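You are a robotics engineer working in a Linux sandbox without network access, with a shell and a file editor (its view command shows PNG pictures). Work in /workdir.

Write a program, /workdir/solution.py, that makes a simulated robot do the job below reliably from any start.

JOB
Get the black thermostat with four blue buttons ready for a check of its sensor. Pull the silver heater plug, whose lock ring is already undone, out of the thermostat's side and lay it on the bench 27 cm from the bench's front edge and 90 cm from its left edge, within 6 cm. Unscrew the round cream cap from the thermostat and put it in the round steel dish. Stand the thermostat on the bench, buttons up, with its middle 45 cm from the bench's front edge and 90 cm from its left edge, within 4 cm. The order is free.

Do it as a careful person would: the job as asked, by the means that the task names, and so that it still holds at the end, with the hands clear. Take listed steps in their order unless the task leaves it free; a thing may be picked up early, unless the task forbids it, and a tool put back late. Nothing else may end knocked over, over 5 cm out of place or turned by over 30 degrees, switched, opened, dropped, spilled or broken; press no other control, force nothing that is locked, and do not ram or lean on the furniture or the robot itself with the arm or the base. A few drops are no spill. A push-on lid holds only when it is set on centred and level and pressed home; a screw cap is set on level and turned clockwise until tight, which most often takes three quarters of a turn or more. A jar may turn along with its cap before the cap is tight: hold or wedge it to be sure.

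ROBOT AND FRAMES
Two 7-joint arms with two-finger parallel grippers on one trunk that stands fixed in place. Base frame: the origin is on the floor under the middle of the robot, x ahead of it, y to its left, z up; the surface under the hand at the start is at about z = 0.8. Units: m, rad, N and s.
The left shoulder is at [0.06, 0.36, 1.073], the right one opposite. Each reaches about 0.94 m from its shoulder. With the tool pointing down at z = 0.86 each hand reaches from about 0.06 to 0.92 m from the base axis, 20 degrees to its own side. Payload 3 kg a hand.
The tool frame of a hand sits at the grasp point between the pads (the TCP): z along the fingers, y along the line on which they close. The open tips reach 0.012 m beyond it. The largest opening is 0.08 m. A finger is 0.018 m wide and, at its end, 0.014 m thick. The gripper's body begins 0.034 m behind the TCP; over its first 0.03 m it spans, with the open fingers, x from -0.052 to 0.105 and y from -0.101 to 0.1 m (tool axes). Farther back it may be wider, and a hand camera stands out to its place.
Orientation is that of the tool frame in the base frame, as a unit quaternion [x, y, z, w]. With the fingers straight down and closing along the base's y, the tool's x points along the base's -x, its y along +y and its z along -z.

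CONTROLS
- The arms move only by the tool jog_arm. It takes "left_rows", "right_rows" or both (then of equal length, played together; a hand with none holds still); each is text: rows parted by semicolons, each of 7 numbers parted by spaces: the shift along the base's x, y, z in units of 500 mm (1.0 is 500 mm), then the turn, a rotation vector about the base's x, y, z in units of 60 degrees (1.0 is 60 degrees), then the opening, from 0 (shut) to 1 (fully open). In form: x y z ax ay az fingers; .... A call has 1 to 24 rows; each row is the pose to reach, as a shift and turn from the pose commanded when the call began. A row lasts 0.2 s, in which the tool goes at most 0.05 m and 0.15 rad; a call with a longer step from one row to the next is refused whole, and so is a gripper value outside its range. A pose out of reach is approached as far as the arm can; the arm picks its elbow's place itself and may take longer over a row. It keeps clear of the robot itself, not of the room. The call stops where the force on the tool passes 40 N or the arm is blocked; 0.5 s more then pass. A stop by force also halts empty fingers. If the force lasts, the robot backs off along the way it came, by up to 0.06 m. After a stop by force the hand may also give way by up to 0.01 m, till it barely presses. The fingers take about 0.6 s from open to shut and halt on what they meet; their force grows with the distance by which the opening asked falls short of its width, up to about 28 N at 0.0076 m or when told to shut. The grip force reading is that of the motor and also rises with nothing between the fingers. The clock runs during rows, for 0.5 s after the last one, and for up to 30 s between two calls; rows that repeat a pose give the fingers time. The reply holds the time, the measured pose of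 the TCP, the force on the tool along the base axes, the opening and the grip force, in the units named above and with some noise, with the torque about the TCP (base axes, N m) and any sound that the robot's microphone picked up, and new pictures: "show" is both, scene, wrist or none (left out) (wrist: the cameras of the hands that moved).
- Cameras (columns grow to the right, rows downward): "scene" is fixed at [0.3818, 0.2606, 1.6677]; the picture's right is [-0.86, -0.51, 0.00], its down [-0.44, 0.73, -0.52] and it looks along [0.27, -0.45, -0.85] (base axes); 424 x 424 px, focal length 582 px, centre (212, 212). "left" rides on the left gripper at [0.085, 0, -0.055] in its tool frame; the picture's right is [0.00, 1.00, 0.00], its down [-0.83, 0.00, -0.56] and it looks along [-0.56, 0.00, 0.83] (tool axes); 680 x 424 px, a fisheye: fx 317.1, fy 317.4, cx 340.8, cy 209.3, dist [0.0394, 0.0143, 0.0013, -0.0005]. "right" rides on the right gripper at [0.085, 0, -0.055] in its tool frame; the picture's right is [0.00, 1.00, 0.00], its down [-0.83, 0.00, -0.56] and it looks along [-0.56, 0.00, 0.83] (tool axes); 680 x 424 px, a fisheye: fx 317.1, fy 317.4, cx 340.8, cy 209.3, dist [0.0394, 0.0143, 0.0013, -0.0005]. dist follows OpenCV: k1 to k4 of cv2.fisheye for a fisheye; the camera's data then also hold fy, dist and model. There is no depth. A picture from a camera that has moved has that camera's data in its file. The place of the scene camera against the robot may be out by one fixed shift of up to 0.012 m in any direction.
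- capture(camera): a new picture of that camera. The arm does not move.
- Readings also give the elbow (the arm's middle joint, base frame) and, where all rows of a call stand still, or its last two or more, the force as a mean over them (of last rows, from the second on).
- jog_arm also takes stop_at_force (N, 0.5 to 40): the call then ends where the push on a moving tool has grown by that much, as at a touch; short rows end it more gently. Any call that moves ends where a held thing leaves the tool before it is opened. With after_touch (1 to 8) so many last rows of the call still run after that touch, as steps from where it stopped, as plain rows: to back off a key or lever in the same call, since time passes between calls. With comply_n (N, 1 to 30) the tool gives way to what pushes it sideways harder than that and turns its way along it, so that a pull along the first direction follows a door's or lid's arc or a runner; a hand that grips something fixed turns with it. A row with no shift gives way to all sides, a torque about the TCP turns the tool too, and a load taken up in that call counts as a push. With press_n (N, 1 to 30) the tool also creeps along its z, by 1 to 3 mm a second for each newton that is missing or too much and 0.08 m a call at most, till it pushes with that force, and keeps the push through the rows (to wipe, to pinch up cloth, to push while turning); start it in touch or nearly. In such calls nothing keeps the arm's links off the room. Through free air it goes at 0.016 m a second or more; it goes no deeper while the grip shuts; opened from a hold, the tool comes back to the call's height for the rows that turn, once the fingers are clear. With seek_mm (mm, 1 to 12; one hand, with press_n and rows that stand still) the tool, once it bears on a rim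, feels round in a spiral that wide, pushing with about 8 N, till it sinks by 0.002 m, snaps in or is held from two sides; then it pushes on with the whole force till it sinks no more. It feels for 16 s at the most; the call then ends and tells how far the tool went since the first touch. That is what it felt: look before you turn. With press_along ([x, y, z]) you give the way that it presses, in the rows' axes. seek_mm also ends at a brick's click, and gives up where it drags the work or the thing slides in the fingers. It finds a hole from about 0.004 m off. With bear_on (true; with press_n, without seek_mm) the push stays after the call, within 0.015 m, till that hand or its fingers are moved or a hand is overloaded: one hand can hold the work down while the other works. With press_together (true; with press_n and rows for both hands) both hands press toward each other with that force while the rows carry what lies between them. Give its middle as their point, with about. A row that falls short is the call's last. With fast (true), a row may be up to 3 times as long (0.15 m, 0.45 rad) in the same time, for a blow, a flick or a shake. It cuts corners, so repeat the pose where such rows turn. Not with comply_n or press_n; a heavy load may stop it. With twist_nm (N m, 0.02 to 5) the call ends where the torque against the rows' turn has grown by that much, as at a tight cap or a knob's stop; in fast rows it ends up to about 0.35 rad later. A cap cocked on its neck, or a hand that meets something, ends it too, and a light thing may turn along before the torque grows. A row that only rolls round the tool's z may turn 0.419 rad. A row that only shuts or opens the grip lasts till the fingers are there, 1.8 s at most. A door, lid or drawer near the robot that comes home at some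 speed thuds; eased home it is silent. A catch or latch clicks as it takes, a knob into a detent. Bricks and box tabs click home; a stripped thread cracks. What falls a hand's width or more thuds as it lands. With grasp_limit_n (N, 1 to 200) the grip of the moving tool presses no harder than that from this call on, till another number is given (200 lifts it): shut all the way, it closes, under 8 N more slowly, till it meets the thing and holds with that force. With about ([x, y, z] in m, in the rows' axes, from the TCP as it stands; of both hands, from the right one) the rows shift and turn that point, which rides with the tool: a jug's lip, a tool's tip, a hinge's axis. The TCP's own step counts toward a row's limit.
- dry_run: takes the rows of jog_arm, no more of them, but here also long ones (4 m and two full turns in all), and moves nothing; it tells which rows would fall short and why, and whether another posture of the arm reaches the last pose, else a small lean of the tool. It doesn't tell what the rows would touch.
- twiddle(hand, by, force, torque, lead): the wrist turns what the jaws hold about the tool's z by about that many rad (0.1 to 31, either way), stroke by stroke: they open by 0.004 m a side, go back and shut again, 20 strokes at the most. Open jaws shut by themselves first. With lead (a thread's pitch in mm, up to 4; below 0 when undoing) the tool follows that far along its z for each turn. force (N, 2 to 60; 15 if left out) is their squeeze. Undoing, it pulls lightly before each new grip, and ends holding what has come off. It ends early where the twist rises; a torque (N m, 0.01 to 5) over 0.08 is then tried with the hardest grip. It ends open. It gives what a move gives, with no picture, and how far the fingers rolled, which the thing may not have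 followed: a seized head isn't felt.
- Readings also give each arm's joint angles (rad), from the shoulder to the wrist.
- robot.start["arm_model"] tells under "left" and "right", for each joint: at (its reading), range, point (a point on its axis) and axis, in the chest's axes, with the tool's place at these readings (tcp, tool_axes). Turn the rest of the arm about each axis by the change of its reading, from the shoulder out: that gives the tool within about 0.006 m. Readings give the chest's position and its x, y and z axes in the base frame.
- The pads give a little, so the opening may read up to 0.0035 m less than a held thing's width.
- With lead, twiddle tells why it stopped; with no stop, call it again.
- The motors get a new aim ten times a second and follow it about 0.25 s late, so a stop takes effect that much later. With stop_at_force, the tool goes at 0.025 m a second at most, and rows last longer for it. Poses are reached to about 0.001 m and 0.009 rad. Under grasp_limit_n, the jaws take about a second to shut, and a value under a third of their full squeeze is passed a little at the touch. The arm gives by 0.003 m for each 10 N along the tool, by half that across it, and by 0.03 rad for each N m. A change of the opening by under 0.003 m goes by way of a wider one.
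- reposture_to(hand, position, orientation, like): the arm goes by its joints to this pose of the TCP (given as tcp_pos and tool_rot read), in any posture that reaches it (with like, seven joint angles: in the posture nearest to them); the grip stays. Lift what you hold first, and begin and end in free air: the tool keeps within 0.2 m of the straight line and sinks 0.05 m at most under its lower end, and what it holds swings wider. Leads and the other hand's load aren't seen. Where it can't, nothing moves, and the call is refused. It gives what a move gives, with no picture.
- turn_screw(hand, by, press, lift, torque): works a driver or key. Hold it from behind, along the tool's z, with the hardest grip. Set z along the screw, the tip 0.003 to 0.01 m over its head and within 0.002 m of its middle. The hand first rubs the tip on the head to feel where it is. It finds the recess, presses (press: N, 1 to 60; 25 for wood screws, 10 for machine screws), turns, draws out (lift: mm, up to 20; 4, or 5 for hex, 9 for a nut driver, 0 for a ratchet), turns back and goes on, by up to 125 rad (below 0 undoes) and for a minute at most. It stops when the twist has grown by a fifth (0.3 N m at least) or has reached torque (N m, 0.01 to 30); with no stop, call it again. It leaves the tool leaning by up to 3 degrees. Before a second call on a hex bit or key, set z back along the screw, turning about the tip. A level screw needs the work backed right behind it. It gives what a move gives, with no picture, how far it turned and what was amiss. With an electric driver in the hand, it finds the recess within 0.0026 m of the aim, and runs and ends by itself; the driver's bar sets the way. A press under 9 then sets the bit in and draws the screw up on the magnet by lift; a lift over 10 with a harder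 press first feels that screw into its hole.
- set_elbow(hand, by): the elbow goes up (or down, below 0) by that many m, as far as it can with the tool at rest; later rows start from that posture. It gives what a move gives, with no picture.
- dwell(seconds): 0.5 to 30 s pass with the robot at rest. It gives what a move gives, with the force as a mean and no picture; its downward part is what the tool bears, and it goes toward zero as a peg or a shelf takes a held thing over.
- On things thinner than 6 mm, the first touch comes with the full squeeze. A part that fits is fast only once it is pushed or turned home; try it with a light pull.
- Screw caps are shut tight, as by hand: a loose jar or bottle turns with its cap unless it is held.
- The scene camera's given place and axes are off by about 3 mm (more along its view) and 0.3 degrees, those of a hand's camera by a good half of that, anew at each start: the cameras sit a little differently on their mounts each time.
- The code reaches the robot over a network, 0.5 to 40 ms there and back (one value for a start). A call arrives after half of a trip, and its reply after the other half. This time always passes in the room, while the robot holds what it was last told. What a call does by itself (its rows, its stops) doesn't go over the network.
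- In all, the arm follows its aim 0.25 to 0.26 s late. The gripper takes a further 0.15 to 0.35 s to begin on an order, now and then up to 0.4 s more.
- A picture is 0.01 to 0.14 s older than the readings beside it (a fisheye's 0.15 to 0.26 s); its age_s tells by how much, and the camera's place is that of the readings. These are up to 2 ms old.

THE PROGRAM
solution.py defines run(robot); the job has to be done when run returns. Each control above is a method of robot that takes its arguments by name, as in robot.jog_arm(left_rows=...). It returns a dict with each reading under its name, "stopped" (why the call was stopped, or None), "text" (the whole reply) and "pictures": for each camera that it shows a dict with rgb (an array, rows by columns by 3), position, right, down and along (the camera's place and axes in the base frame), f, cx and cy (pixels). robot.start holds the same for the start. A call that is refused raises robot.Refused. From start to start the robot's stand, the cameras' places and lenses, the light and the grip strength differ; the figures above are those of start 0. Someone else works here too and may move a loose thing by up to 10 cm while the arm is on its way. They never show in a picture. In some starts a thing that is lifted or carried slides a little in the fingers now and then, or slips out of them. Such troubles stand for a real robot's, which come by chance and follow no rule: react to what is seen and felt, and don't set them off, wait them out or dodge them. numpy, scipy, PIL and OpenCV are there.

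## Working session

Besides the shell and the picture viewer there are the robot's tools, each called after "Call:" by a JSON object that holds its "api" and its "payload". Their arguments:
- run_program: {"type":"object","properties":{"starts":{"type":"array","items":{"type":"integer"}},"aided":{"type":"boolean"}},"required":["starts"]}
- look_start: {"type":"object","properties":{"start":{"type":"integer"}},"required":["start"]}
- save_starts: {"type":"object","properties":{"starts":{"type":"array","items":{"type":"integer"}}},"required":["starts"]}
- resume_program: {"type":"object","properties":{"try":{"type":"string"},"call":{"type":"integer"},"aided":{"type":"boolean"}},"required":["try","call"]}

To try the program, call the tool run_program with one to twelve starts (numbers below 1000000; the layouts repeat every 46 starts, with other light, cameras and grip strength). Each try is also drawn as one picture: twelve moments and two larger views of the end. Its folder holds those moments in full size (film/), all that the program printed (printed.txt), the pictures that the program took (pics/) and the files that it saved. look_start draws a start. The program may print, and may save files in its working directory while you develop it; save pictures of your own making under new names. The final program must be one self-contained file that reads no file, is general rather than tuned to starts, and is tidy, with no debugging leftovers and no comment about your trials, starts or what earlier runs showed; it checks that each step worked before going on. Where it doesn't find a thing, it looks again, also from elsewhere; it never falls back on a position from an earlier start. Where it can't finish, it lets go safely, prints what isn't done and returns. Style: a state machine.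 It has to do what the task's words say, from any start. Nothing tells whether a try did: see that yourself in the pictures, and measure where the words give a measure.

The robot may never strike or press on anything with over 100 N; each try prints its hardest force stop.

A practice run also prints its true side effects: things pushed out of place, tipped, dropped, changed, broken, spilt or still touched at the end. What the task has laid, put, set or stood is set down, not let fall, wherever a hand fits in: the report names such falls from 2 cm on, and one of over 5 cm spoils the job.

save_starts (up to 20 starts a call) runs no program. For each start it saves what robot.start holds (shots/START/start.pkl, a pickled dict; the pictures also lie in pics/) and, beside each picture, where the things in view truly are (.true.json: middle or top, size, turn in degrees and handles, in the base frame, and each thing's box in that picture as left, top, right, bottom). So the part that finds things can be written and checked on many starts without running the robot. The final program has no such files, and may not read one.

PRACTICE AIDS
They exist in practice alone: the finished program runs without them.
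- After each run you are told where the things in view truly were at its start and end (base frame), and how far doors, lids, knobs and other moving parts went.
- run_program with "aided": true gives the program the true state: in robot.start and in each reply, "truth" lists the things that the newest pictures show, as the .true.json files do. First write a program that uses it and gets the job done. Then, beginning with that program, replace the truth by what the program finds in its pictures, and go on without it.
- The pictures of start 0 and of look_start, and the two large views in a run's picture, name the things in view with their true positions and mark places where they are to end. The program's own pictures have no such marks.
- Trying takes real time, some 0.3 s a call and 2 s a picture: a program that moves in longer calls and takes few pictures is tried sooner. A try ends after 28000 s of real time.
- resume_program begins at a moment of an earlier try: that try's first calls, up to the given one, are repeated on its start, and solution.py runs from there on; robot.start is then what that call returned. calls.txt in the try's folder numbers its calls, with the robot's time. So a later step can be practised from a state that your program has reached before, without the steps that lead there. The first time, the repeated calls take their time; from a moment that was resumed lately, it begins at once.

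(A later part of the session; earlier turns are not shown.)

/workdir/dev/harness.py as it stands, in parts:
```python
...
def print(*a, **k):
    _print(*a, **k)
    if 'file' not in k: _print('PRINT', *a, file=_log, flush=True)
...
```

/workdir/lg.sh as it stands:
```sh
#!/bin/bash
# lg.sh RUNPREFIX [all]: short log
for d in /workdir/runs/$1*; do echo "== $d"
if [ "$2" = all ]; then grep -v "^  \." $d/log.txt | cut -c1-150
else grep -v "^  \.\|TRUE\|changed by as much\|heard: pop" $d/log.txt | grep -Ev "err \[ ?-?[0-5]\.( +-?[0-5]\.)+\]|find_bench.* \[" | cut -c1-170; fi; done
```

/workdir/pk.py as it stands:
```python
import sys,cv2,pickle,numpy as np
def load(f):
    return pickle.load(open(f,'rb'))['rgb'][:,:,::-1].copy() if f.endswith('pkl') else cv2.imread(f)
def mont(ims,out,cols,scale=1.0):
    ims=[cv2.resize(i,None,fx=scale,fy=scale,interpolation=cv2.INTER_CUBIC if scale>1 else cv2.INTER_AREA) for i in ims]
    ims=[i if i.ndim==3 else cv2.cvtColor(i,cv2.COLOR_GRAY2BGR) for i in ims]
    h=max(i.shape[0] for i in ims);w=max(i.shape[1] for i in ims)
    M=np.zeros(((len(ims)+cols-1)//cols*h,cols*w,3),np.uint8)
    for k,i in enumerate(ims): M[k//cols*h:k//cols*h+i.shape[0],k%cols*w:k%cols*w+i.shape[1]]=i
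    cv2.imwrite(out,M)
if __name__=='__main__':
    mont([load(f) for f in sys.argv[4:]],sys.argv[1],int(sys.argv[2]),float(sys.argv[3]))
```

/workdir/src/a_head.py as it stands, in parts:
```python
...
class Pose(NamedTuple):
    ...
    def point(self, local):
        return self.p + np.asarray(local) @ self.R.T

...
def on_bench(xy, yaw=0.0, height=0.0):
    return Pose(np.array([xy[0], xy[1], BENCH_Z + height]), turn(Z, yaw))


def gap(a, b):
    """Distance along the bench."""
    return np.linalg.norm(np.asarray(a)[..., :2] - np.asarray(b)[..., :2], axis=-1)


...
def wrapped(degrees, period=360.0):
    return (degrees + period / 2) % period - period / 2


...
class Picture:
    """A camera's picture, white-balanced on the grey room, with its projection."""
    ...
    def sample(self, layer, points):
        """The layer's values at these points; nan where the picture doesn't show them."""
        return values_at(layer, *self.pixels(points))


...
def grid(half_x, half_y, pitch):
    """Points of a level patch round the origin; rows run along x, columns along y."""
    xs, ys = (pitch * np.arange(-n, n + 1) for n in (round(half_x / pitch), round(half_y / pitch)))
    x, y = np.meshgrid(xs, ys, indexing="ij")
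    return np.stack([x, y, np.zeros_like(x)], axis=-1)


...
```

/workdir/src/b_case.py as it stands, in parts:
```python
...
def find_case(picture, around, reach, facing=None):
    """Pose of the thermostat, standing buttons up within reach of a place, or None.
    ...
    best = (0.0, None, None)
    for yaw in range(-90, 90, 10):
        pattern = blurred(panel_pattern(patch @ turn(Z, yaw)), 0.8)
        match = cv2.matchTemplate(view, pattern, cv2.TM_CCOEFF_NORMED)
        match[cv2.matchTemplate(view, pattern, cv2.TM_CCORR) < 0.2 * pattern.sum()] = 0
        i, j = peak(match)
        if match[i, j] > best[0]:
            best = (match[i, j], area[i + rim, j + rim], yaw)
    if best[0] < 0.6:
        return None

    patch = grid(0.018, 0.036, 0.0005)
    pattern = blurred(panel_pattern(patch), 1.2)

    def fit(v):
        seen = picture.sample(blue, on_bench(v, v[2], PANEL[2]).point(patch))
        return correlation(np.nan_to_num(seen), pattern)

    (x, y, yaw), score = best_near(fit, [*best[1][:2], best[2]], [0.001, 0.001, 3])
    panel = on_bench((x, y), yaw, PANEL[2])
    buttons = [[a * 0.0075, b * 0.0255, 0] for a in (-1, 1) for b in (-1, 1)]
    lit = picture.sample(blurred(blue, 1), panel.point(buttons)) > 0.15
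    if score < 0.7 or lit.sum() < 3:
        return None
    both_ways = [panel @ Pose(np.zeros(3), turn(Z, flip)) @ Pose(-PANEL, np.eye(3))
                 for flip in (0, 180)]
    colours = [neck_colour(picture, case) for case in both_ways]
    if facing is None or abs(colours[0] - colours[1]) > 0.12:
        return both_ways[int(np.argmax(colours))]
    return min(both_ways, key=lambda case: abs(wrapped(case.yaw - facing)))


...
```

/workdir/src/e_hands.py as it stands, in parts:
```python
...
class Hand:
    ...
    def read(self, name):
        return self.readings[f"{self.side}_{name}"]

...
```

Call:
{"api": "run_program", "payload": {"starts": [9,10,11,12,13,14,15,16], "aided": true}}

```text
start 9: the program ran to its end; ended at 318 s after 219 calls; force stops 0; side effects: none; picture: runs/038_start9/film.png
truly, at the start (base frame, m): heater plug middle [0.714, -0.013, 0.832], turned 104.0 degrees; sensor housing middle [0.762, 0.051, 0.829], slid to 0.0 (shut 0.0, open 0.0); thermostat middle [0.72, 0.05, 0.828], turned -90.0 degrees; nut middle [0.498, 0.268, 0.818], turned -70.0 degrees; nut middle [0.508, 0.236, 0.818], turned -40.0 degrees; nut middle [0.472, 0.242, 0.818], turned -90.0 degrees; steel parts dish middle [0.49, 0.25, 0.821], turned -90.0 degrees; fan lock ring middle [0.665, -0.225, 0.808], turned to 360.0 degrees (shut 0.0, open 360.0); fan plug middle [0.666, -0.236, 0.807], turned 11.0 degrees; heater lead middle [0.695, 0.122, 0.805]; heater lock ring middle [0.714, -0.002, 0.832], turned to 360.0 degrees (shut 0.0, open 360.0); warming plate middle [0.765, 0.41, 0.808], turned -90.0 degrees; supply lead middle [0.779, -0.009, 0.807]; fan lead middle [0.782, -0.432, 0.802]; sensor cap middle [0.775, 0.051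, 0.829], turned -90.0 degrees; capacitor middle [0.85, 0.265, 0.807], turned -60.0 degrees
truly, at the end (base frame, m): heater plug middle [0.632, -0.013, 0.807], turned 173.0 degrees; sensor housing middle [0.849, 0.012, 0.829], slid to 0.0 (shut 0.0, open 0.0); thermostat middle [0.811, -0.003, 0.828], turned -70.0 degrees; work bench top [0.75, 0.05, 0.8], turned -90.0 degrees; cross screwdriver middle [0.67, 0.65, 0.815], turned -78.0 degrees; fan plug middle [0.666, -0.236, 0.807], turned 11.0 degrees; fan lock ring middle [0.665, -0.225, 0.808], turned to 360.0 degrees (shut 0.0, open 360.0); sensor cap middle [0.462, 0.276, 0.822], turned -55.0 degrees; nut middle [0.497, 0.268, 0.818], turned -69.0 degrees
truly, parts that move: sensor housing slides from 0 (shut) to 0 (open) mm: 0 at the start, 0 to 0 on the way, 0 at the end; fan lock ring turns from 0 (shut) to 360 (open) degrees: 360 at the start, 360 to 360 on the way, 360 at the end; heater lock ring turns from 0 (shut) to 360 (open) degrees: 360 at the start, 360 to 360 on the way, 360 at the end; unit button slides from 0 (shut) to 2 (open) mm: -0 at the start, -0 to -0 on the way, -0 at the end; socket switch turns from -12 (shut) to 12 (open) degrees: 12 at the start, 12 to 12 on the way, 12 at the end; power button slides from 0 (shut) to 1 (open) mm: -0 at the start, -0 to -0 on the way, -0 at the end; down arrow button slides from 0 (shut) to 1 (open) mm: -0 at the start, -0 to -0 on the way, -0 at the end; settings button slides from 0 (shut) to 1 (open) mm: -0 at the start, -0 to -0 on the way, -0 at the end
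present_cap: the thermostat has turned in the fingers
recover: the thermostat didn't come along
put_cap: the right hand didn't get there: stopped in row 15 (right hand): the held thing left the tool
Done: the cap is in the dish; the plug and the thermostat are at their places.

start 10: the program ran to its end; ended at 222 s after 145 calls; force stops 0; side effects: none; picture: runs/038_start10/film.png
truly, at the start (base frame, m): heater plug middle [0.664, -0.013, 0.832], turned 104.0 degrees; sensor housing middle [0.712, 0.051, 0.829], slid to 0.0 (shut 0.0, open 0.0); thermostat middle [0.67, 0.05, 0.828], turned -90.0 degrees; fan lock ring middle [0.615, -0.225, 0.808], turned to 360.0 degrees (shut 0.0, open 360.0); fan plug middle [0.616, -0.236, 0.807], turned 11.0 degrees; heater lock ring middle [0.664, -0.002, 0.832], turned to 360.0 degrees (shut 0.0, open 360.0); power button middle [0.663, 0.023, 0.855], slid to -0.0 (shut 0.0, open 0.001); nut middle [0.448, 0.268, 0.818], turned -70.0 degrees; nut middle [0.458, 0.236, 0.818], turned -40.0 degrees; supply lead middle [0.729, -0.009, 0.807]; warming plate middle [0.715, 0.41, 0.808], turned -90.0 degrees; steel parts dish middle [0.44, 0.25, 0.821], turned -90.0 degrees; unit button middle [0.865, -0.12, 0.858], slid to -0.0 (shut 0.0, open 0.002); nut middle [0.422, 0.242, 0.818], turned -90.0 degrees; sensor cap middle [0.725, 0.051, 0.829], turned -90.0 degrees; room thermometer middle [0.871, -0.121, 0.829], turned -102.0 degrees
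truly, at the end (base frame, m): heater plug middle [0.586, 0.002, 0.807], turned 169.0 degrees; sensor housing middle [0.799, 0.012, 0.829], slid to 0.0 (shut 0.0, open 0.0); thermostat middle [0.76, -0.002, 0.828], turned -71.0 degrees; work bench top [0.7, 0.05, 0.8], turned -90.0 degrees; cross screwdriver middle [0.62, 0.65, 0.815], turned -78.0 degrees; fan plug middle [0.616, -0.236, 0.807], turned 11.0 degrees; fan lock ring middle [0.615, -0.225, 0.808], turned to 360.0 degrees (shut 0.0, open 360.0); sensor cap middle [0.41, 0.276, 0.822], turned -66.0 degrees; fan lead middle [0.732, -0.432, 0.802]; nut middle [0.446, 0.27, 0.818], turned -67.0 degrees; pencil middle [0.68, -0.562, 0.804], turned -4.0 degrees; warming plate middle [0.715, 0.41, 0.808], turned -90.0 degrees
truly, parts that move: sensor housing slides from 0 (shut) to 0 (open) mm: 0 at the start, 0 to 0 on the way, 0 at the end; fan lock ring turns from 0 (shut) to 360 (open) degrees: 360 at the start, 360 to 360 on the way, 360 at the end; heater lock ring turns from 0 (shut) to 360 (open) degrees: 360 at the start, 360 to 360 on the way, 360 at the end; power button slides from 0 (shut) to 1 (open) mm: -0 at the start, -0 to -0 on the way, -0 at the end; unit button slides from 0 (shut) to 2 (open) mm: -0 at the start, -0 to -0 on the way, -0 at the end; socket switch turns from -12 (shut) to 12 (open) degrees: 12 at the start, 12 to 12 on the way, 12 at the end; settings button slides from 0 (shut) to 1 (open) mm: -0 at the start, -0 to -0 on the way, -0 at the end; down arrow button slides from 0 (shut) to 1 (open) mm: -0 at the start, -0 to -0 on the way, -0 at the end
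Done: the cap is in the dish; the plug and the thermostat are at their places.

start 11: the program ran to its end; ended at 229 s after 151 calls; force stops 0; side effects: none; picture: runs/038_start11/film.png
truly, at the start (base frame, m): heater plug middle [0.714, -0.063, 0.832], turned 104.0 degrees; sensor housing middle [0.762, 0.001, 0.829], slid to 0.0 (shut 0.0, open 0.0); thermostat middle [0.72, 0.0, 0.828], turned -90.0 degrees; nut middle [0.498, 0.218, 0.818], turned -70.0 degrees; nut middle [0.508, 0.186, 0.818], turned -40.0 degrees; fan lock ring middle [0.665, -0.275, 0.808], turned to 360.0 degrees (shut 0.0, open 360.0); steel parts dish middle [0.49, 0.2, 0.821], turned -90.0 degrees; fan plug middle [0.666, -0.286, 0.807], turned 11.0 degrees; nut middle [0.472, 0.192, 0.818], turned -90.0 degrees; warming plate middle [0.765, 0.36, 0.808], turned -90.0 degrees; heater lead middle [0.695, 0.072, 0.805]; capacitor middle [0.85, 0.215, 0.807], turned -60.0 degrees; heater lock ring middle [0.714, -0.052, 0.832], turned to 360.0 degrees (shut 0.0, open 360.0); terminal block middle [0.87, 0.245, 0.805], turned -78.0 degrees; sensor cap middle [0.775, 0.001, 0.829], turned -90.0 degrees; supply lead middle [0.779, -0.059, 0.807]
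truly, at the end (base frame, m): heater plug middle [0.638, -0.052, 0.807], turned 160.0 degrees; sensor housing middle [0.849, -0.042, 0.829], slid to 0.0 (shut 0.0, open 0.0); thermostat middle [0.81, -0.056, 0.828], turned -70.0 degrees; work bench top [0.75, 0.0, 0.8], turned -90.0 degrees; cross screwdriver middle [0.67, 0.6, 0.815], turned -78.0 degrees; fan plug middle [0.666, -0.286, 0.807], turned 11.0 degrees; fan lock ring middle [0.665, -0.275, 0.808], turned to 360.0 degrees (shut 0.0, open 360.0)
truly, parts that move: sensor housing slides from 0 (shut) to 0 (open) mm: 0 at the start, 0 to 0 on the way, 0 at the end; fan lock ring turns from 0 (shut) to 360 (open) degrees: 360 at the start, 360 to 360 on the way, 360 at the end; heater lock ring turns from 0 (shut) to 360 (open) degrees: 360 at the start, 360 to 360 on the way, 360 at the end; unit button slides from 0 (shut) to 2 (open) mm: -0 at the start, -0 to -0 on the way, -0 at the end; socket switch turns from -12 (shut) to 12 (open) degrees: 12 at the start, 12 to 12 on the way, 12 at the end; down arrow button slides from 0 (shut) to 1 (open) mm: -0 at the start, -0 to -0 on the way, -0 at the end; power button slides from 0 (shut) to 1 (open) mm: -0 at the start, -0 to -0 on the way, -0 at the end; up arrow button slides from 0 (shut) to 1 (open) mm: -0 at the start, -0 to -0 on the way, -0 at the end
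Done: the cap is in the dish; the plug and the thermostat are at their places.

start 12: the program ran to its end; ended at 288 s after 198 calls; force stops 0; side effects: none; picture: runs/038_start12/film.png
truly, at the start (base frame, m): heater plug middle [0.714, 0.037, 0.832], turned 104.0 degrees; sensor housing middle [0.762, 0.101, 0.829], slid to 0.0 (shut 0.0, open 0.0); thermostat middle [0.72, 0.1, 0.828], turned -90.0 degrees; nut middle [0.498, 0.318, 0.818], turned -70.0 degrees; nut middle [0.472, 0.292, 0.818], turned -90.0 degrees; nut middle [0.508, 0.286, 0.818], turned -40.0 degrees; steel parts dish middle [0.49, 0.3, 0.821], turned -90.0 degrees; fan lock ring middle [0.665, -0.175, 0.808], turned to 360.0 degrees (shut 0.0, open 360.0); fan plug middle [0.666, -0.186, 0.807], turned 11.0 degrees; heater lead middle [0.695, 0.172, 0.805]; heater lock ring middle [0.714, 0.048, 0.832], turned to 360.0 degrees (shut 0.0, open 360.0); warming plate middle [0.765, 0.46, 0.808], turned -90.0 degrees; supply lead middle [0.779, 0.041, 0.807]; sensor cap middle [0.775, 0.101, 0.829], turned -90.0 degrees; capacitor middle [0.85, 0.315, 0.807], turned -60.0 degrees
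truly, at the end (base frame, m): heater plug middle [0.637, 0.053, 0.808], turned 179.0 degrees; sensor housing middle [0.848, 0.061, 0.829], slid to 0.0 (shut 0.0, open 0.0); thermostat middle [0.809, 0.046, 0.828], turned -70.0 degrees; work bench top [0.75, 0.1, 0.8], turned -90.0 degrees; sensor cap middle [0.47, 0.324, 0.826], turned -97.0 degrees; cross screwdriver middle [0.67, 0.7, 0.815], turned -78.0 degrees; nut middle [0.498, 0.318, 0.818], turned -70.0 degrees; fan plug middle [0.666, -0.186, 0.807], turned 11.0 degrees; fan lock ring middle [0.665, -0.175, 0.808], turned to 360.0 degrees (shut 0.0, open 360.0); steel parts dish middle [0.49, 0.3, 0.821], turned -90.0 degrees; nut middle [0.472, 0.292, 0.818], turned -90.0 degrees; nut middle [0.508, 0.286, 0.818], turned -40.0 degrees; pencil middle [0.73, -0.512, 0.804], turned -4.0 degrees
truly, parts that move: sensor housing slides from 0 (shut) to 0 (open) mm: 0 at the start, 0 to 0 on the way, 0 at the end; fan lock ring turns from 0 (shut) to 360 (open) degrees: 360 at the start, 360 to 360 on the way, 360 at the end; heater lock ring turns from 0 (shut) to 360 (open) degrees: 360 at the start, 360 to 360 on the way, 360 at the end; unit button slides from 0 (shut) to 2 (open) mm: -0 at the start, -0 to -0 on the way, -0 at the end; power button slides from 0 (shut) to 1 (open) mm: -0 at the start, -0 to -0 on the way, -0 at the end; settings button slides from 0 (shut) to 1 (open) mm: -0 at the start, -0 to -0 on the way, -0 at the end; down arrow button slides from 0 (shut) to 1 (open) mm: -0 at the start, -0 to -0 on the way, -0 at the end; up arrow button slides from 0 (shut) to 1 (open) mm: -0 at the start, -0 to -0 on the way, -0 at the end
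put_cap: the right hand didn't get there: stopped in row 11 (right hand): the held thing left the tool
check_cap: the cap clings to a finger
Done: the cap is in the dish; the plug and the thermostat are at their places.

start 13: the program ran to its end; ended at 266 s after 185 calls; force stops 0; side effects: none; picture: runs/038_start13/film.png
truly, at the start (base frame, m): heater plug middle [0.764, -0.013, 0.832], turned 104.0 degrees; sensor housing middle [0.812, 0.051, 0.829], slid to 0.0 (shut 0.0, open 0.0); thermostat middle [0.77, 0.05, 0.828], turned -90.0 degrees; nut middle [0.522, 0.242, 0.818], turned -90.0 degrees; nut middle [0.558, 0.236, 0.818], turned -40.0 degrees; steel parts dish middle [0.54, 0.25, 0.821], turned -90.0 degrees; nut middle [0.548, 0.268, 0.818], turned -70.0 degrees; fan lock ring middle [0.715, -0.225, 0.808], turned to 360.0 degrees (shut 0.0, open 360.0); fan plug middle [0.716, -0.236, 0.807], turned 11.0 degrees; heater lead middle [0.745, 0.122, 0.805]; heater lock ring middle [0.764, -0.002, 0.832], turned to 360.0 degrees (shut 0.0, open 360.0); sensor cap middle [0.825, 0.051, 0.829], turned -90.0 degrees; supply lead middle [0.829, -0.009, 0.807]
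truly, at the end (base frame, m): heater plug middle [0.764, -0.013, 0.832], turned 104.0 degrees; sensor housing middle [0.812, 0.051, 0.829], slid to 0.0 (shut 0.0, open 0.0); thermostat middle [0.77, 0.05, 0.828], turned -90.0 degrees; cross screwdriver middle [0.72, 0.65, 0.815], turned -78.0 degrees; fan plug middle [0.716, -0.236, 0.807], turned 11.0 degrees; fan lock ring middle [0.715, -0.225, 0.808], turned to 360.0 degrees (shut 0.0, open 360.0); nut middle [0.548, 0.268, 0.818], turned -70.0 degrees
truly, parts that move: sensor housing slides from 0 (shut) to 0 (open) mm: 0 at the start, 0 to 0 on the way, 0 at the end; fan lock ring turns from 0 (shut) to 360 (open) degrees: 360 at the start, 360 to 360 on the way, 360 at the end; heater lock ring turns from 0 (shut) to 360 (open) degrees: 360 at the start, 360 to 360 on the way, 360 at the end; down arrow button slides from 0 (shut) to 1 (open) mm: -0 at the start, -0 to -0 on the way, -0 at the end; power button slides from 0 (shut) to 1 (open) mm: -0 at the start, -0 to -0 on the way, -0 at the end; up arrow button slides from 0 (shut) to 1 (open) mm: -0 at the start, -0 to -0 on the way, -0 at the end; unit button slides from 0 (shut) to 2 (open) mm: -0 at the start, -0 to -0 on the way, -0 at the end; socket switch turns from -12 (shut) to 12 (open) degrees: 12 at the start, 12 to 12 on the way, 12 at the end
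grip_case: the left hand didn't get there: it fell short
grip_case: the left hand didn't get there: it fell short
grip_case: the left hand didn't get there: it fell short
grip_case: the left hand didn't get there: it fell short
grip_case: the left hand didn't get there: it fell short
grip_case: the left hand didn't get there: it fell short
grip_case: the left hand didn't get there: it fell short
grip_case: the left hand didn't get there: it fell short
grip_case: the left hand didn't get there: it fell short
grip_case: the left hand didn't get there: it fell short
grip_case: the left hand didn't get there: it fell short
Not done: the cap into the dish; the plug to its place; the thermostat to its place

start 14: the program ran to its end; ended at 224 s after 153 calls; force stops 0; side effects: none; picture: runs/038_start14/film.png
truly, at the start (base frame, m): heater plug middle [0.714, -0.013, 0.832], turned 104.0 degrees; sensor housing middle [0.762, 0.051, 0.829], slid to 0.0 (shut 0.0, open 0.0); thermostat middle [0.72, 0.05, 0.828], turned -90.0 degrees; nut middle [0.508, 0.236, 0.818], turned -40.0 degrees; fan lock ring middle [0.665, -0.225, 0.808], turned to 360.0 degrees (shut 0.0, open 360.0); fan plug middle [0.666, -0.236, 0.807], turned 11.0 degrees; nut middle [0.498, 0.268, 0.818], turned -70.0 degrees; nut middle [0.472, 0.242, 0.818], turned -90.0 degrees; steel parts dish middle [0.49, 0.25, 0.821], turned -90.0 degrees; heater lead middle [0.695, 0.122, 0.805]; heater lock ring middle [0.714, -0.002, 0.832], turned to 360.0 degrees (shut 0.0, open 360.0); sensor cap middle [0.775, 0.051, 0.829], turned -90.0 degrees; fan lead middle [0.782, -0.432, 0.802]; fan rotor middle [0.914, -0.349, 0.856], turned to -0.0 degrees (shut 0.0, open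 360.0); unit button middle [0.915, -0.12, 0.858], slid to -0.0 (shut 0.0, open 0.002); warming plate middle [0.765, 0.41, 0.808], turned -90.0 degrees
truly, at the end (base frame, m): heater plug middle [0.642, 0.007, 0.807], turned 173.0 degrees; sensor housing middle [0.851, 0.012, 0.829], slid to 0.0 (shut 0.0, open 0.0); thermostat middle [0.812, -0.003, 0.828], turned -70.0 degrees; work bench top [0.75, 0.05, 0.8], turned -90.0 degrees; cross screwdriver middle [0.67, 0.65, 0.815], turned -78.0 degrees; fan plug middle [0.666, -0.236, 0.807], turned 11.0 degrees; fan lock ring middle [0.665, -0.225, 0.808], turned to 360.0 degrees (shut 0.0, open 360.0); sensor cap middle [0.462, 0.279, 0.822], turned -64.0 degrees; nut middle [0.498, 0.27, 0.818], turned -72.0 degrees
truly, parts that move: sensor housing slides from 0 (shut) to 0 (open) mm: 0 at the start, 0 to 0 on the way, 0 at the end; fan lock ring turns from 0 (shut) to 360 (open) degrees: 360 at the start, 360 to 360 on the way, 360 at the end; heater lock ring turns from 0 (shut) to 360 (open) degrees: 360 at the start, 360 to 360 on the way, 360 at the end; fan rotor turns from 0 (shut) to 360 (open) degrees: -0 at the start, -0 to -0 on the way, -0 at the end; unit button slides from 0 (shut) to 2 (open) mm: -0 at the start, -0 to -0 on the way, -0 at the end; socket switch turns from -12 (shut) to 12 (open) degrees: 12 at the start, 12 to 12 on the way, 12 at the end; down arrow button slides from 0 (shut) to 1 (open) mm: -0 at the start, -0 to -0 on the way, -0 at the end; up arrow button slides from 0 (shut) to 1 (open) mm: -0 at the start, -0 to -0 on the way, -0 at the end
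Done: the cap is in the dish; the plug and the thermostat are at their places.

start 15: the program ran to its end; ended at 224 s after 152 calls; force stops 0; side effects: none; picture: runs/038_start15/film.png
truly, at the start (base frame, m): heater plug middle [0.664, -0.013, 0.832], turned 104.0 degrees; sensor housing middle [0.712, 0.051, 0.829], slid to 0.0 (shut 0.0, open 0.0); thermostat middle [0.67, 0.05, 0.828], turned -90.0 degrees; nut middle [0.448, 0.268, 0.818], turned -70.0 degrees; nut middle [0.458, 0.236, 0.818], turned -40.0 degrees; nut middle [0.422, 0.242, 0.818], turned -90.0 degrees; steel parts dish middle [0.44, 0.25, 0.821], turned -90.0 degrees; fan lock ring middle [0.615, -0.225, 0.808], turned to 360.0 degrees (shut 0.0, open 360.0); fan plug middle [0.616, -0.236, 0.807], turned 11.0 degrees; heater lock ring middle [0.664, -0.002, 0.832], turned to 360.0 degrees (shut 0.0, open 360.0); heater lead middle [0.645, 0.122, 0.805]; unit button middle [0.865, -0.12, 0.858], slid to -0.0 (shut 0.0, open 0.002); nut middle [0.976, -0.187, 1.016], turned -7.0 degrees; supply lead middle [0.729, -0.009, 0.807]; washer middle [0.976, -0.284, 1.013], turned -7.0 degrees; warming plate middle [0.715, 0.41, 0.808], turned -90.0 degrees
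truly, at the end (base frame, m): heater plug middle [0.585, 0.009, 0.807], turned 171.0 degrees; sensor housing middle [0.801, 0.014, 0.829], slid to 0.0 (shut 0.0, open 0.0); thermostat middle [0.762, -0.001, 0.828], turned -70.0 degrees; work bench top [0.7, 0.05, 0.8], turned -90.0 degrees; cross screwdriver middle [0.62, 0.65, 0.815], turned -78.0 degrees; fan plug middle [0.616, -0.236, 0.807], turned 11.0 degrees; fan lock ring middle [0.615, -0.225, 0.808], turned to 360.0 degrees (shut 0.0, open 360.0); fan lead middle [0.732, -0.432, 0.802]; sensor cap middle [0.417, 0.273, 0.822], turned -68.0 degrees; nut middle [0.45, 0.268, 0.818], turned -69.0 degrees; pencil middle [0.68, -0.562, 0.804], turned -4.0 degrees; warming plate middle [0.715, 0.41, 0.808], turned -90.0 degrees; steel parts dish middle [0.439, 0.252, 0.821], turned -91.0 degrees
truly, parts that move: sensor housing slides from 0 (shut) to 0 (open) mm: 0 at the start, 0 to 0 on the way, 0 at the end; fan lock ring turns from 0 (shut) to 360 (open) degrees: 360 at the start, 360 to 360 on the way, 360 at the end; heater lock ring turns from 0 (shut) to 360 (open) degrees: 360 at the start, 358.4 to 360 on the way, 358.4 at the end; unit button slides from 0 (shut) to 2 (open) mm: -0 at the start, -0 to -0 on the way, -0 at the end; socket switch turns from -12 (shut) to 12 (open) degrees: 12 at the start, 12 to 12 on the way, 12 at the end; power button slides from 0 (shut) to 1 (open) mm: -0 at the start, -0 to -0 on the way, -0 at the end; down arrow button slides from 0 (shut) to 1 (open) mm: -0 at the start, -0 to -0 on the way, -0 at the end; settings button slides from 0 (shut) to 1 (open) mm: -0 at the start, -0 to -0 on the way, -0 at the end
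Done: the cap is in the dish; the plug and the thermostat are at their places.

start 16: the program ran to its end; ended at 228 s after 152 calls; force stops 0; side effects: none; picture: runs/038_start16/film.png
truly, at the start (base frame, m): heater plug middle [0.714, -0.063, 0.832], turned 104.0 degrees; sensor housing middle [0.762, 0.001, 0.829], slid to 0.0 (shut 0.0, open 0.0); thermostat middle [0.72, 0.0, 0.828], turned -90.0 degrees; nut middle [0.508, 0.186, 0.818], turned -40.0 degrees; fan plug middle [0.666, -0.286, 0.807], turned 11.0 degrees; fan lock ring middle [0.665, -0.275, 0.808], turned to 360.0 degrees (shut 0.0, open 360.0); nut middle [0.498, 0.218, 0.818], turned -70.0 degrees; nut middle [0.472, 0.192, 0.818], turned -90.0 degrees; steel parts dish middle [0.49, 0.2, 0.821], turned -90.0 degrees; heater lead middle [0.695, 0.072, 0.805]; fan lead middle [0.782, -0.482, 0.802]; heater lock ring middle [0.714, -0.052, 0.832], turned to 360.0 degrees (shut 0.0, open 360.0); sensor cap middle [0.775, 0.001, 0.829], turned -90.0 degrees; warming plate middle [0.765, 0.36, 0.808], turned -90.0 degrees; fan rotor middle [0.914, -0.399, 0.856], turned to -0.0 degrees (shut 0.0, open 360.0); supply lead middle [0.779, -0.059, 0.807]
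truly, at the end (base frame, m): heater plug middle [0.648, -0.034, 0.807], turned -176.0 degrees; sensor housing middle [0.851, -0.035, 0.829], slid to 0.0 (shut 0.0, open 0.0); thermostat middle [0.812, -0.05, 0.828], turned -70.0 degrees; work bench top [0.75, 0.0, 0.8], turned -90.0 degrees; cross screwdriver middle [0.67, 0.6, 0.815], turned -78.0 degrees; fan plug middle [0.666, -0.286, 0.807], turned 11.0 degrees; fan lock ring middle [0.665, -0.275, 0.808], turned to 360.0 degrees (shut 0.0, open 360.0)
truly, parts that move: sensor housing slides from 0 (shut) to 0 (open) mm: 0 at the start, 0 to 0 on the way, 0 at the end; fan lock ring turns from 0 (shut) to 360 (open) degrees: 360 at the start, 360 to 360 on the way, 360 at the end; heater lock ring turns from 0 (shut) to 360 (open) degrees: 360 at the start, 360 to 360 on the way, 360 at the end; fan rotor turns from 0 (shut) to 360 (open) degrees: -0 at the start, -0 to -0 on the way, -0 at the end; unit button slides from 0 (shut) to 2 (open) mm: -0 at the start, -0 to -0 on the way, -0 at the end; socket switch turns from -12 (shut) to 12 (open) degrees: 12 at the start, 12 to 12 on the way, 12 at the end; down arrow button slides from 0 (shut) to 1 (open) mm: -0 at the start, -0 to -0 on the way, -0 at the end; power button slides from 0 (shut) to 1 (open) mm: -0 at the start, -0 to -0 on the way, -0 at the end
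Done: the cap is in the dish; the plug and the thermostat are at their places.
```

```bash
cd /workdir && ./lg.sh 038
```

```text
== /workdir/runs/038_start10
   find_case p008_grip_case_scene [0.673  0.0395 0.8   ] 0.3 err [  3. -11.]
   find_case p101_grip_case_scene [0.6733 0.0374 0.8   ] 0.2 err [  3. -11.]
   find_case p144_check_case_scene [ 0.7635 -0.0129  0.8   ] 19.7 err [  4. -11.]
PRINT Done: the cap is in the dish; the plug and the thermostat are at their places.
END ('mostat', [0.76, -0.002, 0.828], 0) ('r plug', [0.586, 0.002, 0.807], 92) ('or cap', [0.41, 0.276, 0.822], 0)
== /workdir/runs/038_start11
PRINT Done: the cap is in the dish; the plug and the thermostat are at their places.
END ('mostat', [0.81, -0.056, 0.828], 0) ('r plug', [0.638, -0.052, 0.807], 92) ('or cap', [0.463, 0.231, 0.822], 0)
== /workdir/runs/038_start12
   find_case p008_grip_case_scene None  err 
   find_case p011_grip_case_left None  err 
   STOP 90 138.8 put_cap/look_into_dish stopped in row 11 (right hand): the held thing left the tool; the commanded pose is now the measured one
PRINT put_cap: the right hand didn't get there: stopped in row 11 (right hand): the held thing left the tool
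   find_loose_cap p099_check_cap_right None  err 
PRINT check_cap: the cap clings to a finger
   SHORT 137 check_cap
   find_case p144_grip_case_scene None  err 
   find_case p191_check_case_scene None  err 
   SHORT 192 check_case/spot_case
PRINT Done: the cap is in the dish; the plug and the thermostat are at their places.
END ('mostat', [0.809, 0.046, 0.828], 0) ('r plug', [0.637, 0.053, 0.808], 92) ('or cap', [0.47, 0.324, 0.826], 12)
== /workdir/runs/038_start13
   find_case p008_grip_case_scene None  err 
   find_case p011_grip_case_left [0.7572 0.0497 0.8   ] 178.4 err [-13.  -0.]
PRINT grip_case: the left hand didn't get there: it fell short
   find_case p024_grip_case_scene None  err 
PRINT grip_case: the left hand didn't get there: it fell short
   find_case p040_grip_case_scene None  err 
PRINT grip_case: the left hand didn't get there: it fell short
   find_case p056_grip_case_scene None  err 
PRINT grip_case: the left hand didn't get there: it fell short
   find_case p072_grip_case_scene None  err 
PRINT grip_case: the left hand didn't get there: it fell short
   find_case p088_grip_case_scene None  err 
PRINT grip_case: the left hand didn't get there: it fell short
   find_case p104_grip_case_scene None  err 
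PRINT grip_case: the left hand didn't get there: it fell short
   find_case p120_grip_case_scene None  err 
PRINT grip_case: the left hand didn't get there: it fell short
   find_case p136_grip_case_scene None  err 
PRINT grip_case: the left hand didn't get there: it fell short
   find_case p152_grip_case_scene None  err 
PRINT grip_case: the left hand didn't get there: it fell short
   find_case p168_grip_case_scene None  err 
PRINT grip_case: the left hand didn't get there: it fell short
PRINT Not done: the cap into the dish; the plug to its place; the thermostat to its place
END ('mostat', [0.77, 0.05, 0.828], 0) ('r plug', [0.764, -0.013, 0.832], 90) ('or cap', [0.825, 0.051, 0.829], 90)
== /workdir/runs/038_start14
   find_case p008_grip_case_scene [0.7303 0.0533 0.8   ] -0.1 err [10.  3.]
   find_case p107_grip_case_scene [0.731  0.0499 0.8   ] 0.0 err [10.  3.]
   find_case p152_check_case_scene [ 0.823  -0.0004  0.8   ] 19.7 err [11.  3.]
PRINT Done: the cap is in the dish; the plug and the thermostat are at their places.
END ('mostat', [0.812, -0.003, 0.828], 0) ('r plug', [0.642, 0.007, 0.807], 92) ('or cap', [0.462, 0.279, 0.822], 0)
== /workdir/runs/038_start15
   find_plug p148_check_plug_right [0.5784 0.0004 0.8065] 60.0 err [-7. -9.]
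PRINT Done: the cap is in the dish; the plug and the thermostat are at their places.
END ('mostat', [0.762, -0.001, 0.828], 0) ('r plug', [0.585, 0.009, 0.807], 92) ('or cap', [0.417, 0.273, 0.822], 0)
== /workdir/runs/038_start16
   find_case p017_grip_case_left [0.7199 0.0059 0.8   ] 0.3 err [-0.  6.]
   find_case p115_grip_case_left [0.7233 0.0045 0.8   ] 0.1 err [0. 6.]
PRINT Done: the cap is in the dish; the plug and the thermostat are at their places.
END ('mostat', [0.812, -0.05, 0.828], 0) ('r plug', [0.648, -0.034, 0.807], 92) ('or cap', [0.464, 0.229, 0.822], 0)
== /workdir/runs/038_start9
   find_case p008_grip_case_scene [0.7121 0.0496 0.8   ] 0.4 err [-8. -0.]
   find_case p017_grip_case_left [0.7204 0.0573 0.8   ] -0.4 err [0. 7.]
PRINT present_cap: the thermostat has turned in the fingers
   STOP 30 41.7 recover/clear/set_case_down/level_case/carry_case stopped in row 8 (left hand): the held thing left the tool; the commanded pose is now the measured one
PRINT recover: the thermostat didn't come along
   find_case p036_grip_case_scene [0.5845 0.0669 0.8   ] -27.3 err [-8. -1.]
   STOP 116 174.7 put_cap/look_into_dish stopped in row 15 (right hand): the held thing left the tool; the commanded pose is now the measured one
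PRINT put_cap: the right hand didn't get there: stopped in row 15 (right hand): the held thing left the tool
   find_loose_cap p125_check_cap_right None  err 
   find_case p154_grip_case_scene [0.7122 0.0449 0.8   ] 0.2 err [-8. -0.]
   find_case p162_grip_case_left [0.7208 0.0519 0.8   ] -0.3 err [1. 7.]
   find_case p218_check_case_scene [ 0.8037 -0.0038  0.8   ] 20.6 err [-7. -1.]
PRINT Done: the cap is in the dish; the plug and the thermostat are at their places.
END ('mostat', [0.811, -0.003, 0.828], 0) ('r plug', [0.632, -0.013, 0.807], 92) ('or cap', [0.462, 0.276, 0.822], 0)
```

```bash
cd /workdir && python pk.py v/a.png 2 1.0 runs/038_start13/p008*.pkl runs/038_start13/p011*.pkl runs/038_start12/p008*.pkl runs/038_start12/p011*.pkl; cat dev/t_case.py | head -40
```

```text
import sys,pickle,json,glob,time
exec(''.join(open(f'src/{n}.py').read() for n in ('a_head','b_case')))
np.set_printoptions(precision=1,suppress=True)
def tp(truth):
    for t in truth:
        if t['name']=='thermostat': return np.array(t['centre']),t['yaw']+90,t['tilt']
for s in list(range(48))+[1000,54321]:
    st=pickle.load(open(f'shots/{s}/start.pkl','rb'))
    tr=tp(json.load(open(glob.glob(f'shots/{s}/pics/*scene*.true.json')[0]))['things'])
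    P=Picture(st['pictures']['scene']); t=time.time(); c=find_case(P,(0.7,0.05),0.45); t=time.time()-t
    if c is None: print(s,'none',tr); continue
    f=on_bench(c.p,c.yaw+180)
    print(s,1000*(c.p-tr[0])[:2],round(c.yaw-tr[1],1),round(creaminess(P,c,.039,.047,NECK_RADIUS),3),round(creaminess(P,f,.039,.047,NECK_RADIUS),3),round(t,2),end=' | ' if s%2==0 else '\n')
for f in sorted(glob.glob('runs/01[02]*/[tgkesrqd]*.pkl')):
    d=pickle.load(open(f,'rb')); tr=tp(d['truth'] or [])
    P=Picture(d); c=find_case(P,(0.7,0.05),0.45)
    if c is None: print(f[5:],'none',tr is not None); continue
    g=on_bench(c.p,c.yaw+180)
    print(f[5:],(1000*(c.p-tr[0])[:2],round(c.yaw-tr[1],1)) if tr else c.p,round(creaminess(P,c,.039,.047,NECK_RADIUS),3),round(creaminess(P,g,.039,.047,NECK_RADIUS),3))
```

View /workdir/v/a.png

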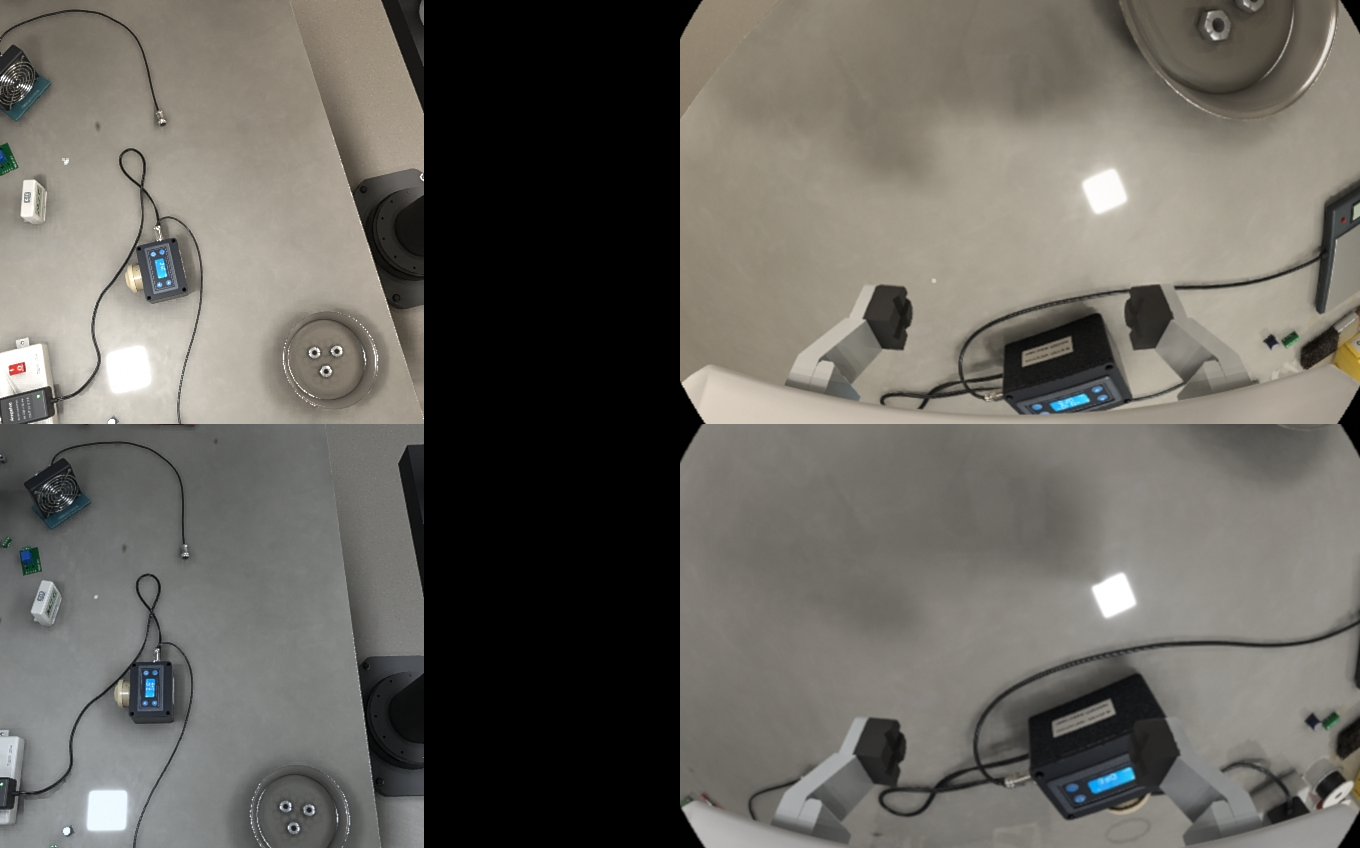

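```bash
cd /workdir && cat > dev/t_case.py <<'EOF'
import sys,pickle,json,glob,time
from multiprocessing import Pool
src=''.join(open(f'src/{n}.py').read() for n in ('a_head','b_case'))
src=src.replace("    if best[0] < 0.6:\n","    SC[:]=[best[0],0,0,0,0]\n    if best[0] < 0.6:\n").replace("    if score < 0.7 or","    SC[1:3]=score,lit.sum()\n    if score < 0.7 or").replace("    if facing is None or","    SC[3:]=colours\n    if facing is None or")
SC=[]
exec(src)
cv2.setNumThreads(1)
np.set_printoptions(precision=2,suppress=True,linewidth=200)
def tp(truth):
    for t in truth:
        if t['name']=='thermostat': return np.array(t['centre']),t['yaw']+90,t['tilt']
def one(f):
    d=pickle.load(open(f,'rb'))
    if 'start.pkl' in f:
        tr=tp(json.load(open(glob.glob(f.replace('start.pkl','pics/*scene*.true.json'))[0]))['things']); d=d['pictures']['scene']
    else: tr=tp(d['truth'])
    c=find_case(Picture(d),(0.62,0.08),0.4)
    if tr is None: return f,None,None,SC[:]
    return f,None if c is None else 1000*gap(c.p,tr[0]),None if c is None else wrapped(c.yaw-tr[1]),SC[:]
fs=sorted(glob.glob('shots/*/start.pkl'))+sorted(glob.glob('runs/0[3-9]*/p*_case_*.pkl'))
with Pool(8) as P: R=P.map(one,fs)
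for kind in ('start.pkl','scene.pkl','left.pkl'):
    good=np.array([[r[1],abs(wrapped(r[2],180)),*r[3][:3],abs(r[3][3]-r[3][4])] for r in R if r[0].endswith(kind) and r[1] is not None])
    print(kind,len(good),'min',good.min(0),'max',good.max(0))
for f,e,y,sc in R:
    if e is None or e>16 or abs(y)>3: print(f,e and round(e),y and round(y),np.array(sc))
EOF
nproc; python dev/t_case.py
```

```text
2
start.pkl 43 min [1.61 0.   0.73 0.72 4.   0.03] max [12.89  0.69  0.9   0.91  4.    0.08]
scene.pkl 34 min [1.78 0.01 0.72 0.71 4.   0.03] max [11.49  0.89  0.92  0.94  4.    0.07]
left.pkl 115 min [0.27 0.   0.73 0.73 4.   0.02] max [12.8   1.64  0.91  0.97  4.    0.08]
shots/12/start.pkl None None [0.69 0.66 4.   0.   0.  ]
shots/13/start.pkl None None [0.74 0.65 2.   0.   0.  ]
shots/20/start.pkl None None [0.68 0.66 4.   0.   0.  ]
shots/26/start.pkl None None [0.72 0.69 4.   0.   0.  ]
shots/29/start.pkl None None [0.71 0.69 4.   0.   0.  ]
shots/34/start.pkl None None [0.69 0.7  4.   0.   0.  ]
shots/8/start.pkl None None [0.72 0.58 2.   0.   0.  ]
runs/035_start0/p142_check_case_scene.pkl None None [0.71 0.68 4.   0.   0.  ]
runs/038_start12/p008_grip_case_scene.pkl None None [0.7  0.68 4.   0.   0.  ]
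runs/038_start12/p011_grip_case_left.pkl None None [0.7  0.66 2.   0.   0.  ]
runs/038_start12/p144_grip_case_scene.pkl None None [0.69 0.66 4.   0.   0.  ]
runs/038_start12/p191_check_case_scene.pkl None None [0.67 0.64 4.   0.   0.  ]
runs/038_start13/p008_grip_case_scene.pkl None None [0.74 0.65 2.   0.   0.  ]
runs/038_start13/p011_grip_case_left.pkl 13 178 [ 0.74  0.73  4.   -0.    0.02]
runs/038_start13/p024_grip_case_scene.pkl None None [0.74 0.66 2.   0.   0.  ]
runs/038_start13/p040_grip_case_scene.pkl None None [0.74 0.66 2.   0.   0.  ]
runs/038_start13/p056_grip_case_scene.pkl None None [0.74 0.65 2.   0.   0.  ]
runs/038_start13/p072_grip_case_scene.pkl None None [0.74 0.66 2.   0.   0.  ]
runs/038_start13/p088_grip_case_scene.pkl None None [0.74 0.66 2.   0.   0.  ]
runs/038_start13/p104_grip_case_scene.pkl None None [0.74 0.66 2.   0.   0.  ]
runs/038_start13/p120_grip_case_scene.pkl None None [0.74 0.65 2.   0.   0.  ]
runs/038_start13/p136_grip_case_scene.pkl None None [0.74 0.65 2.   0.   0.  ]
runs/038_start13/p152_grip_case_scene.pkl None None [0.74 0.66 2.   0.   0.  ]
runs/038_start13/p168_grip_case_scene.pkl None None [0.75 0.66 2.   0.   0.  ]
```

```bash
cd /workdir && cat > dev/v_case.py <<'EOF'
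import sys,pickle,json,glob
exec(''.join(open(f'src/{n}.py').read() for n in ('a_head','b_case')))
from PIL import Image
cols=[]
for s in (8,12,13,20,29,0,3,5):
    f=f'shots/{s}/start.pkl'; d=pickle.load(open(f,'rb'))['pictures']['scene']
    t=[t for t in json.load(open(glob.glob(f.replace('start.pkl','pics/*scene*.true.json'))[0]))['things'] if t['name']=='thermostat'][0]
    P=Picture(d); a=on_bench(t['centre'],0,0.056).point(grid(0.075,0.06,0.00075))[::-1,::-1]
    rgb=np.dstack([np.nan_to_num(P.sample(d['rgb'][...,k].astype(np.float32),a)) for k in range(3)])
    g=lambda v: np.dstack([255*np.clip(np.nan_to_num(P.sample(v,a)),0,1)]*3)
    cols.append(np.vstack([rgb,g(P.blue/0.3),g(P.cream/0.1)]))
    b=np.nan_to_num(P.sample(P.blue,a)); l=np.nan_to_num(P.sample(P.light,a))
    print(s,'blue pct',np.percentile(b,[50,80,90,97,99,100]).round(2),'bench',np.median(P.light).round(), 'dark', np.percentile(l,15).round())
Image.fromarray(np.hstack(cols).astype(np.uint8)).save('v/a.png')
EOF
python dev/v_case.py
```

```text
8 blue pct [0.01 0.09 0.12 0.31 0.47 0.72] bench 121.0 dark 66.0
12 blue pct [0.01 0.1  0.13 0.34 0.55 0.82] bench 114.0 dark 49.0
13 blue pct [0.02 0.1  0.12 0.31 0.5  0.74] bench 145.0 dark 74.0
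20 blue pct [0.01 0.1  0.13 0.29 0.53 0.8 ] bench 152.0 dark 67.0
29 blue pct [0.   0.09 0.12 0.32 0.48 0.77] bench 132.0 dark 72.0
0 blue pct [0.01 0.09 0.11 0.32 0.54 0.81] bench 111.0 dark 53.0
3 blue pct [0.01 0.09 0.1  0.23 0.4  0.62] bench 178.0 dark 102.0
5 blue pct [0.02 0.07 0.09 0.29 0.49 0.83] bench 125.0 dark 65.0
```

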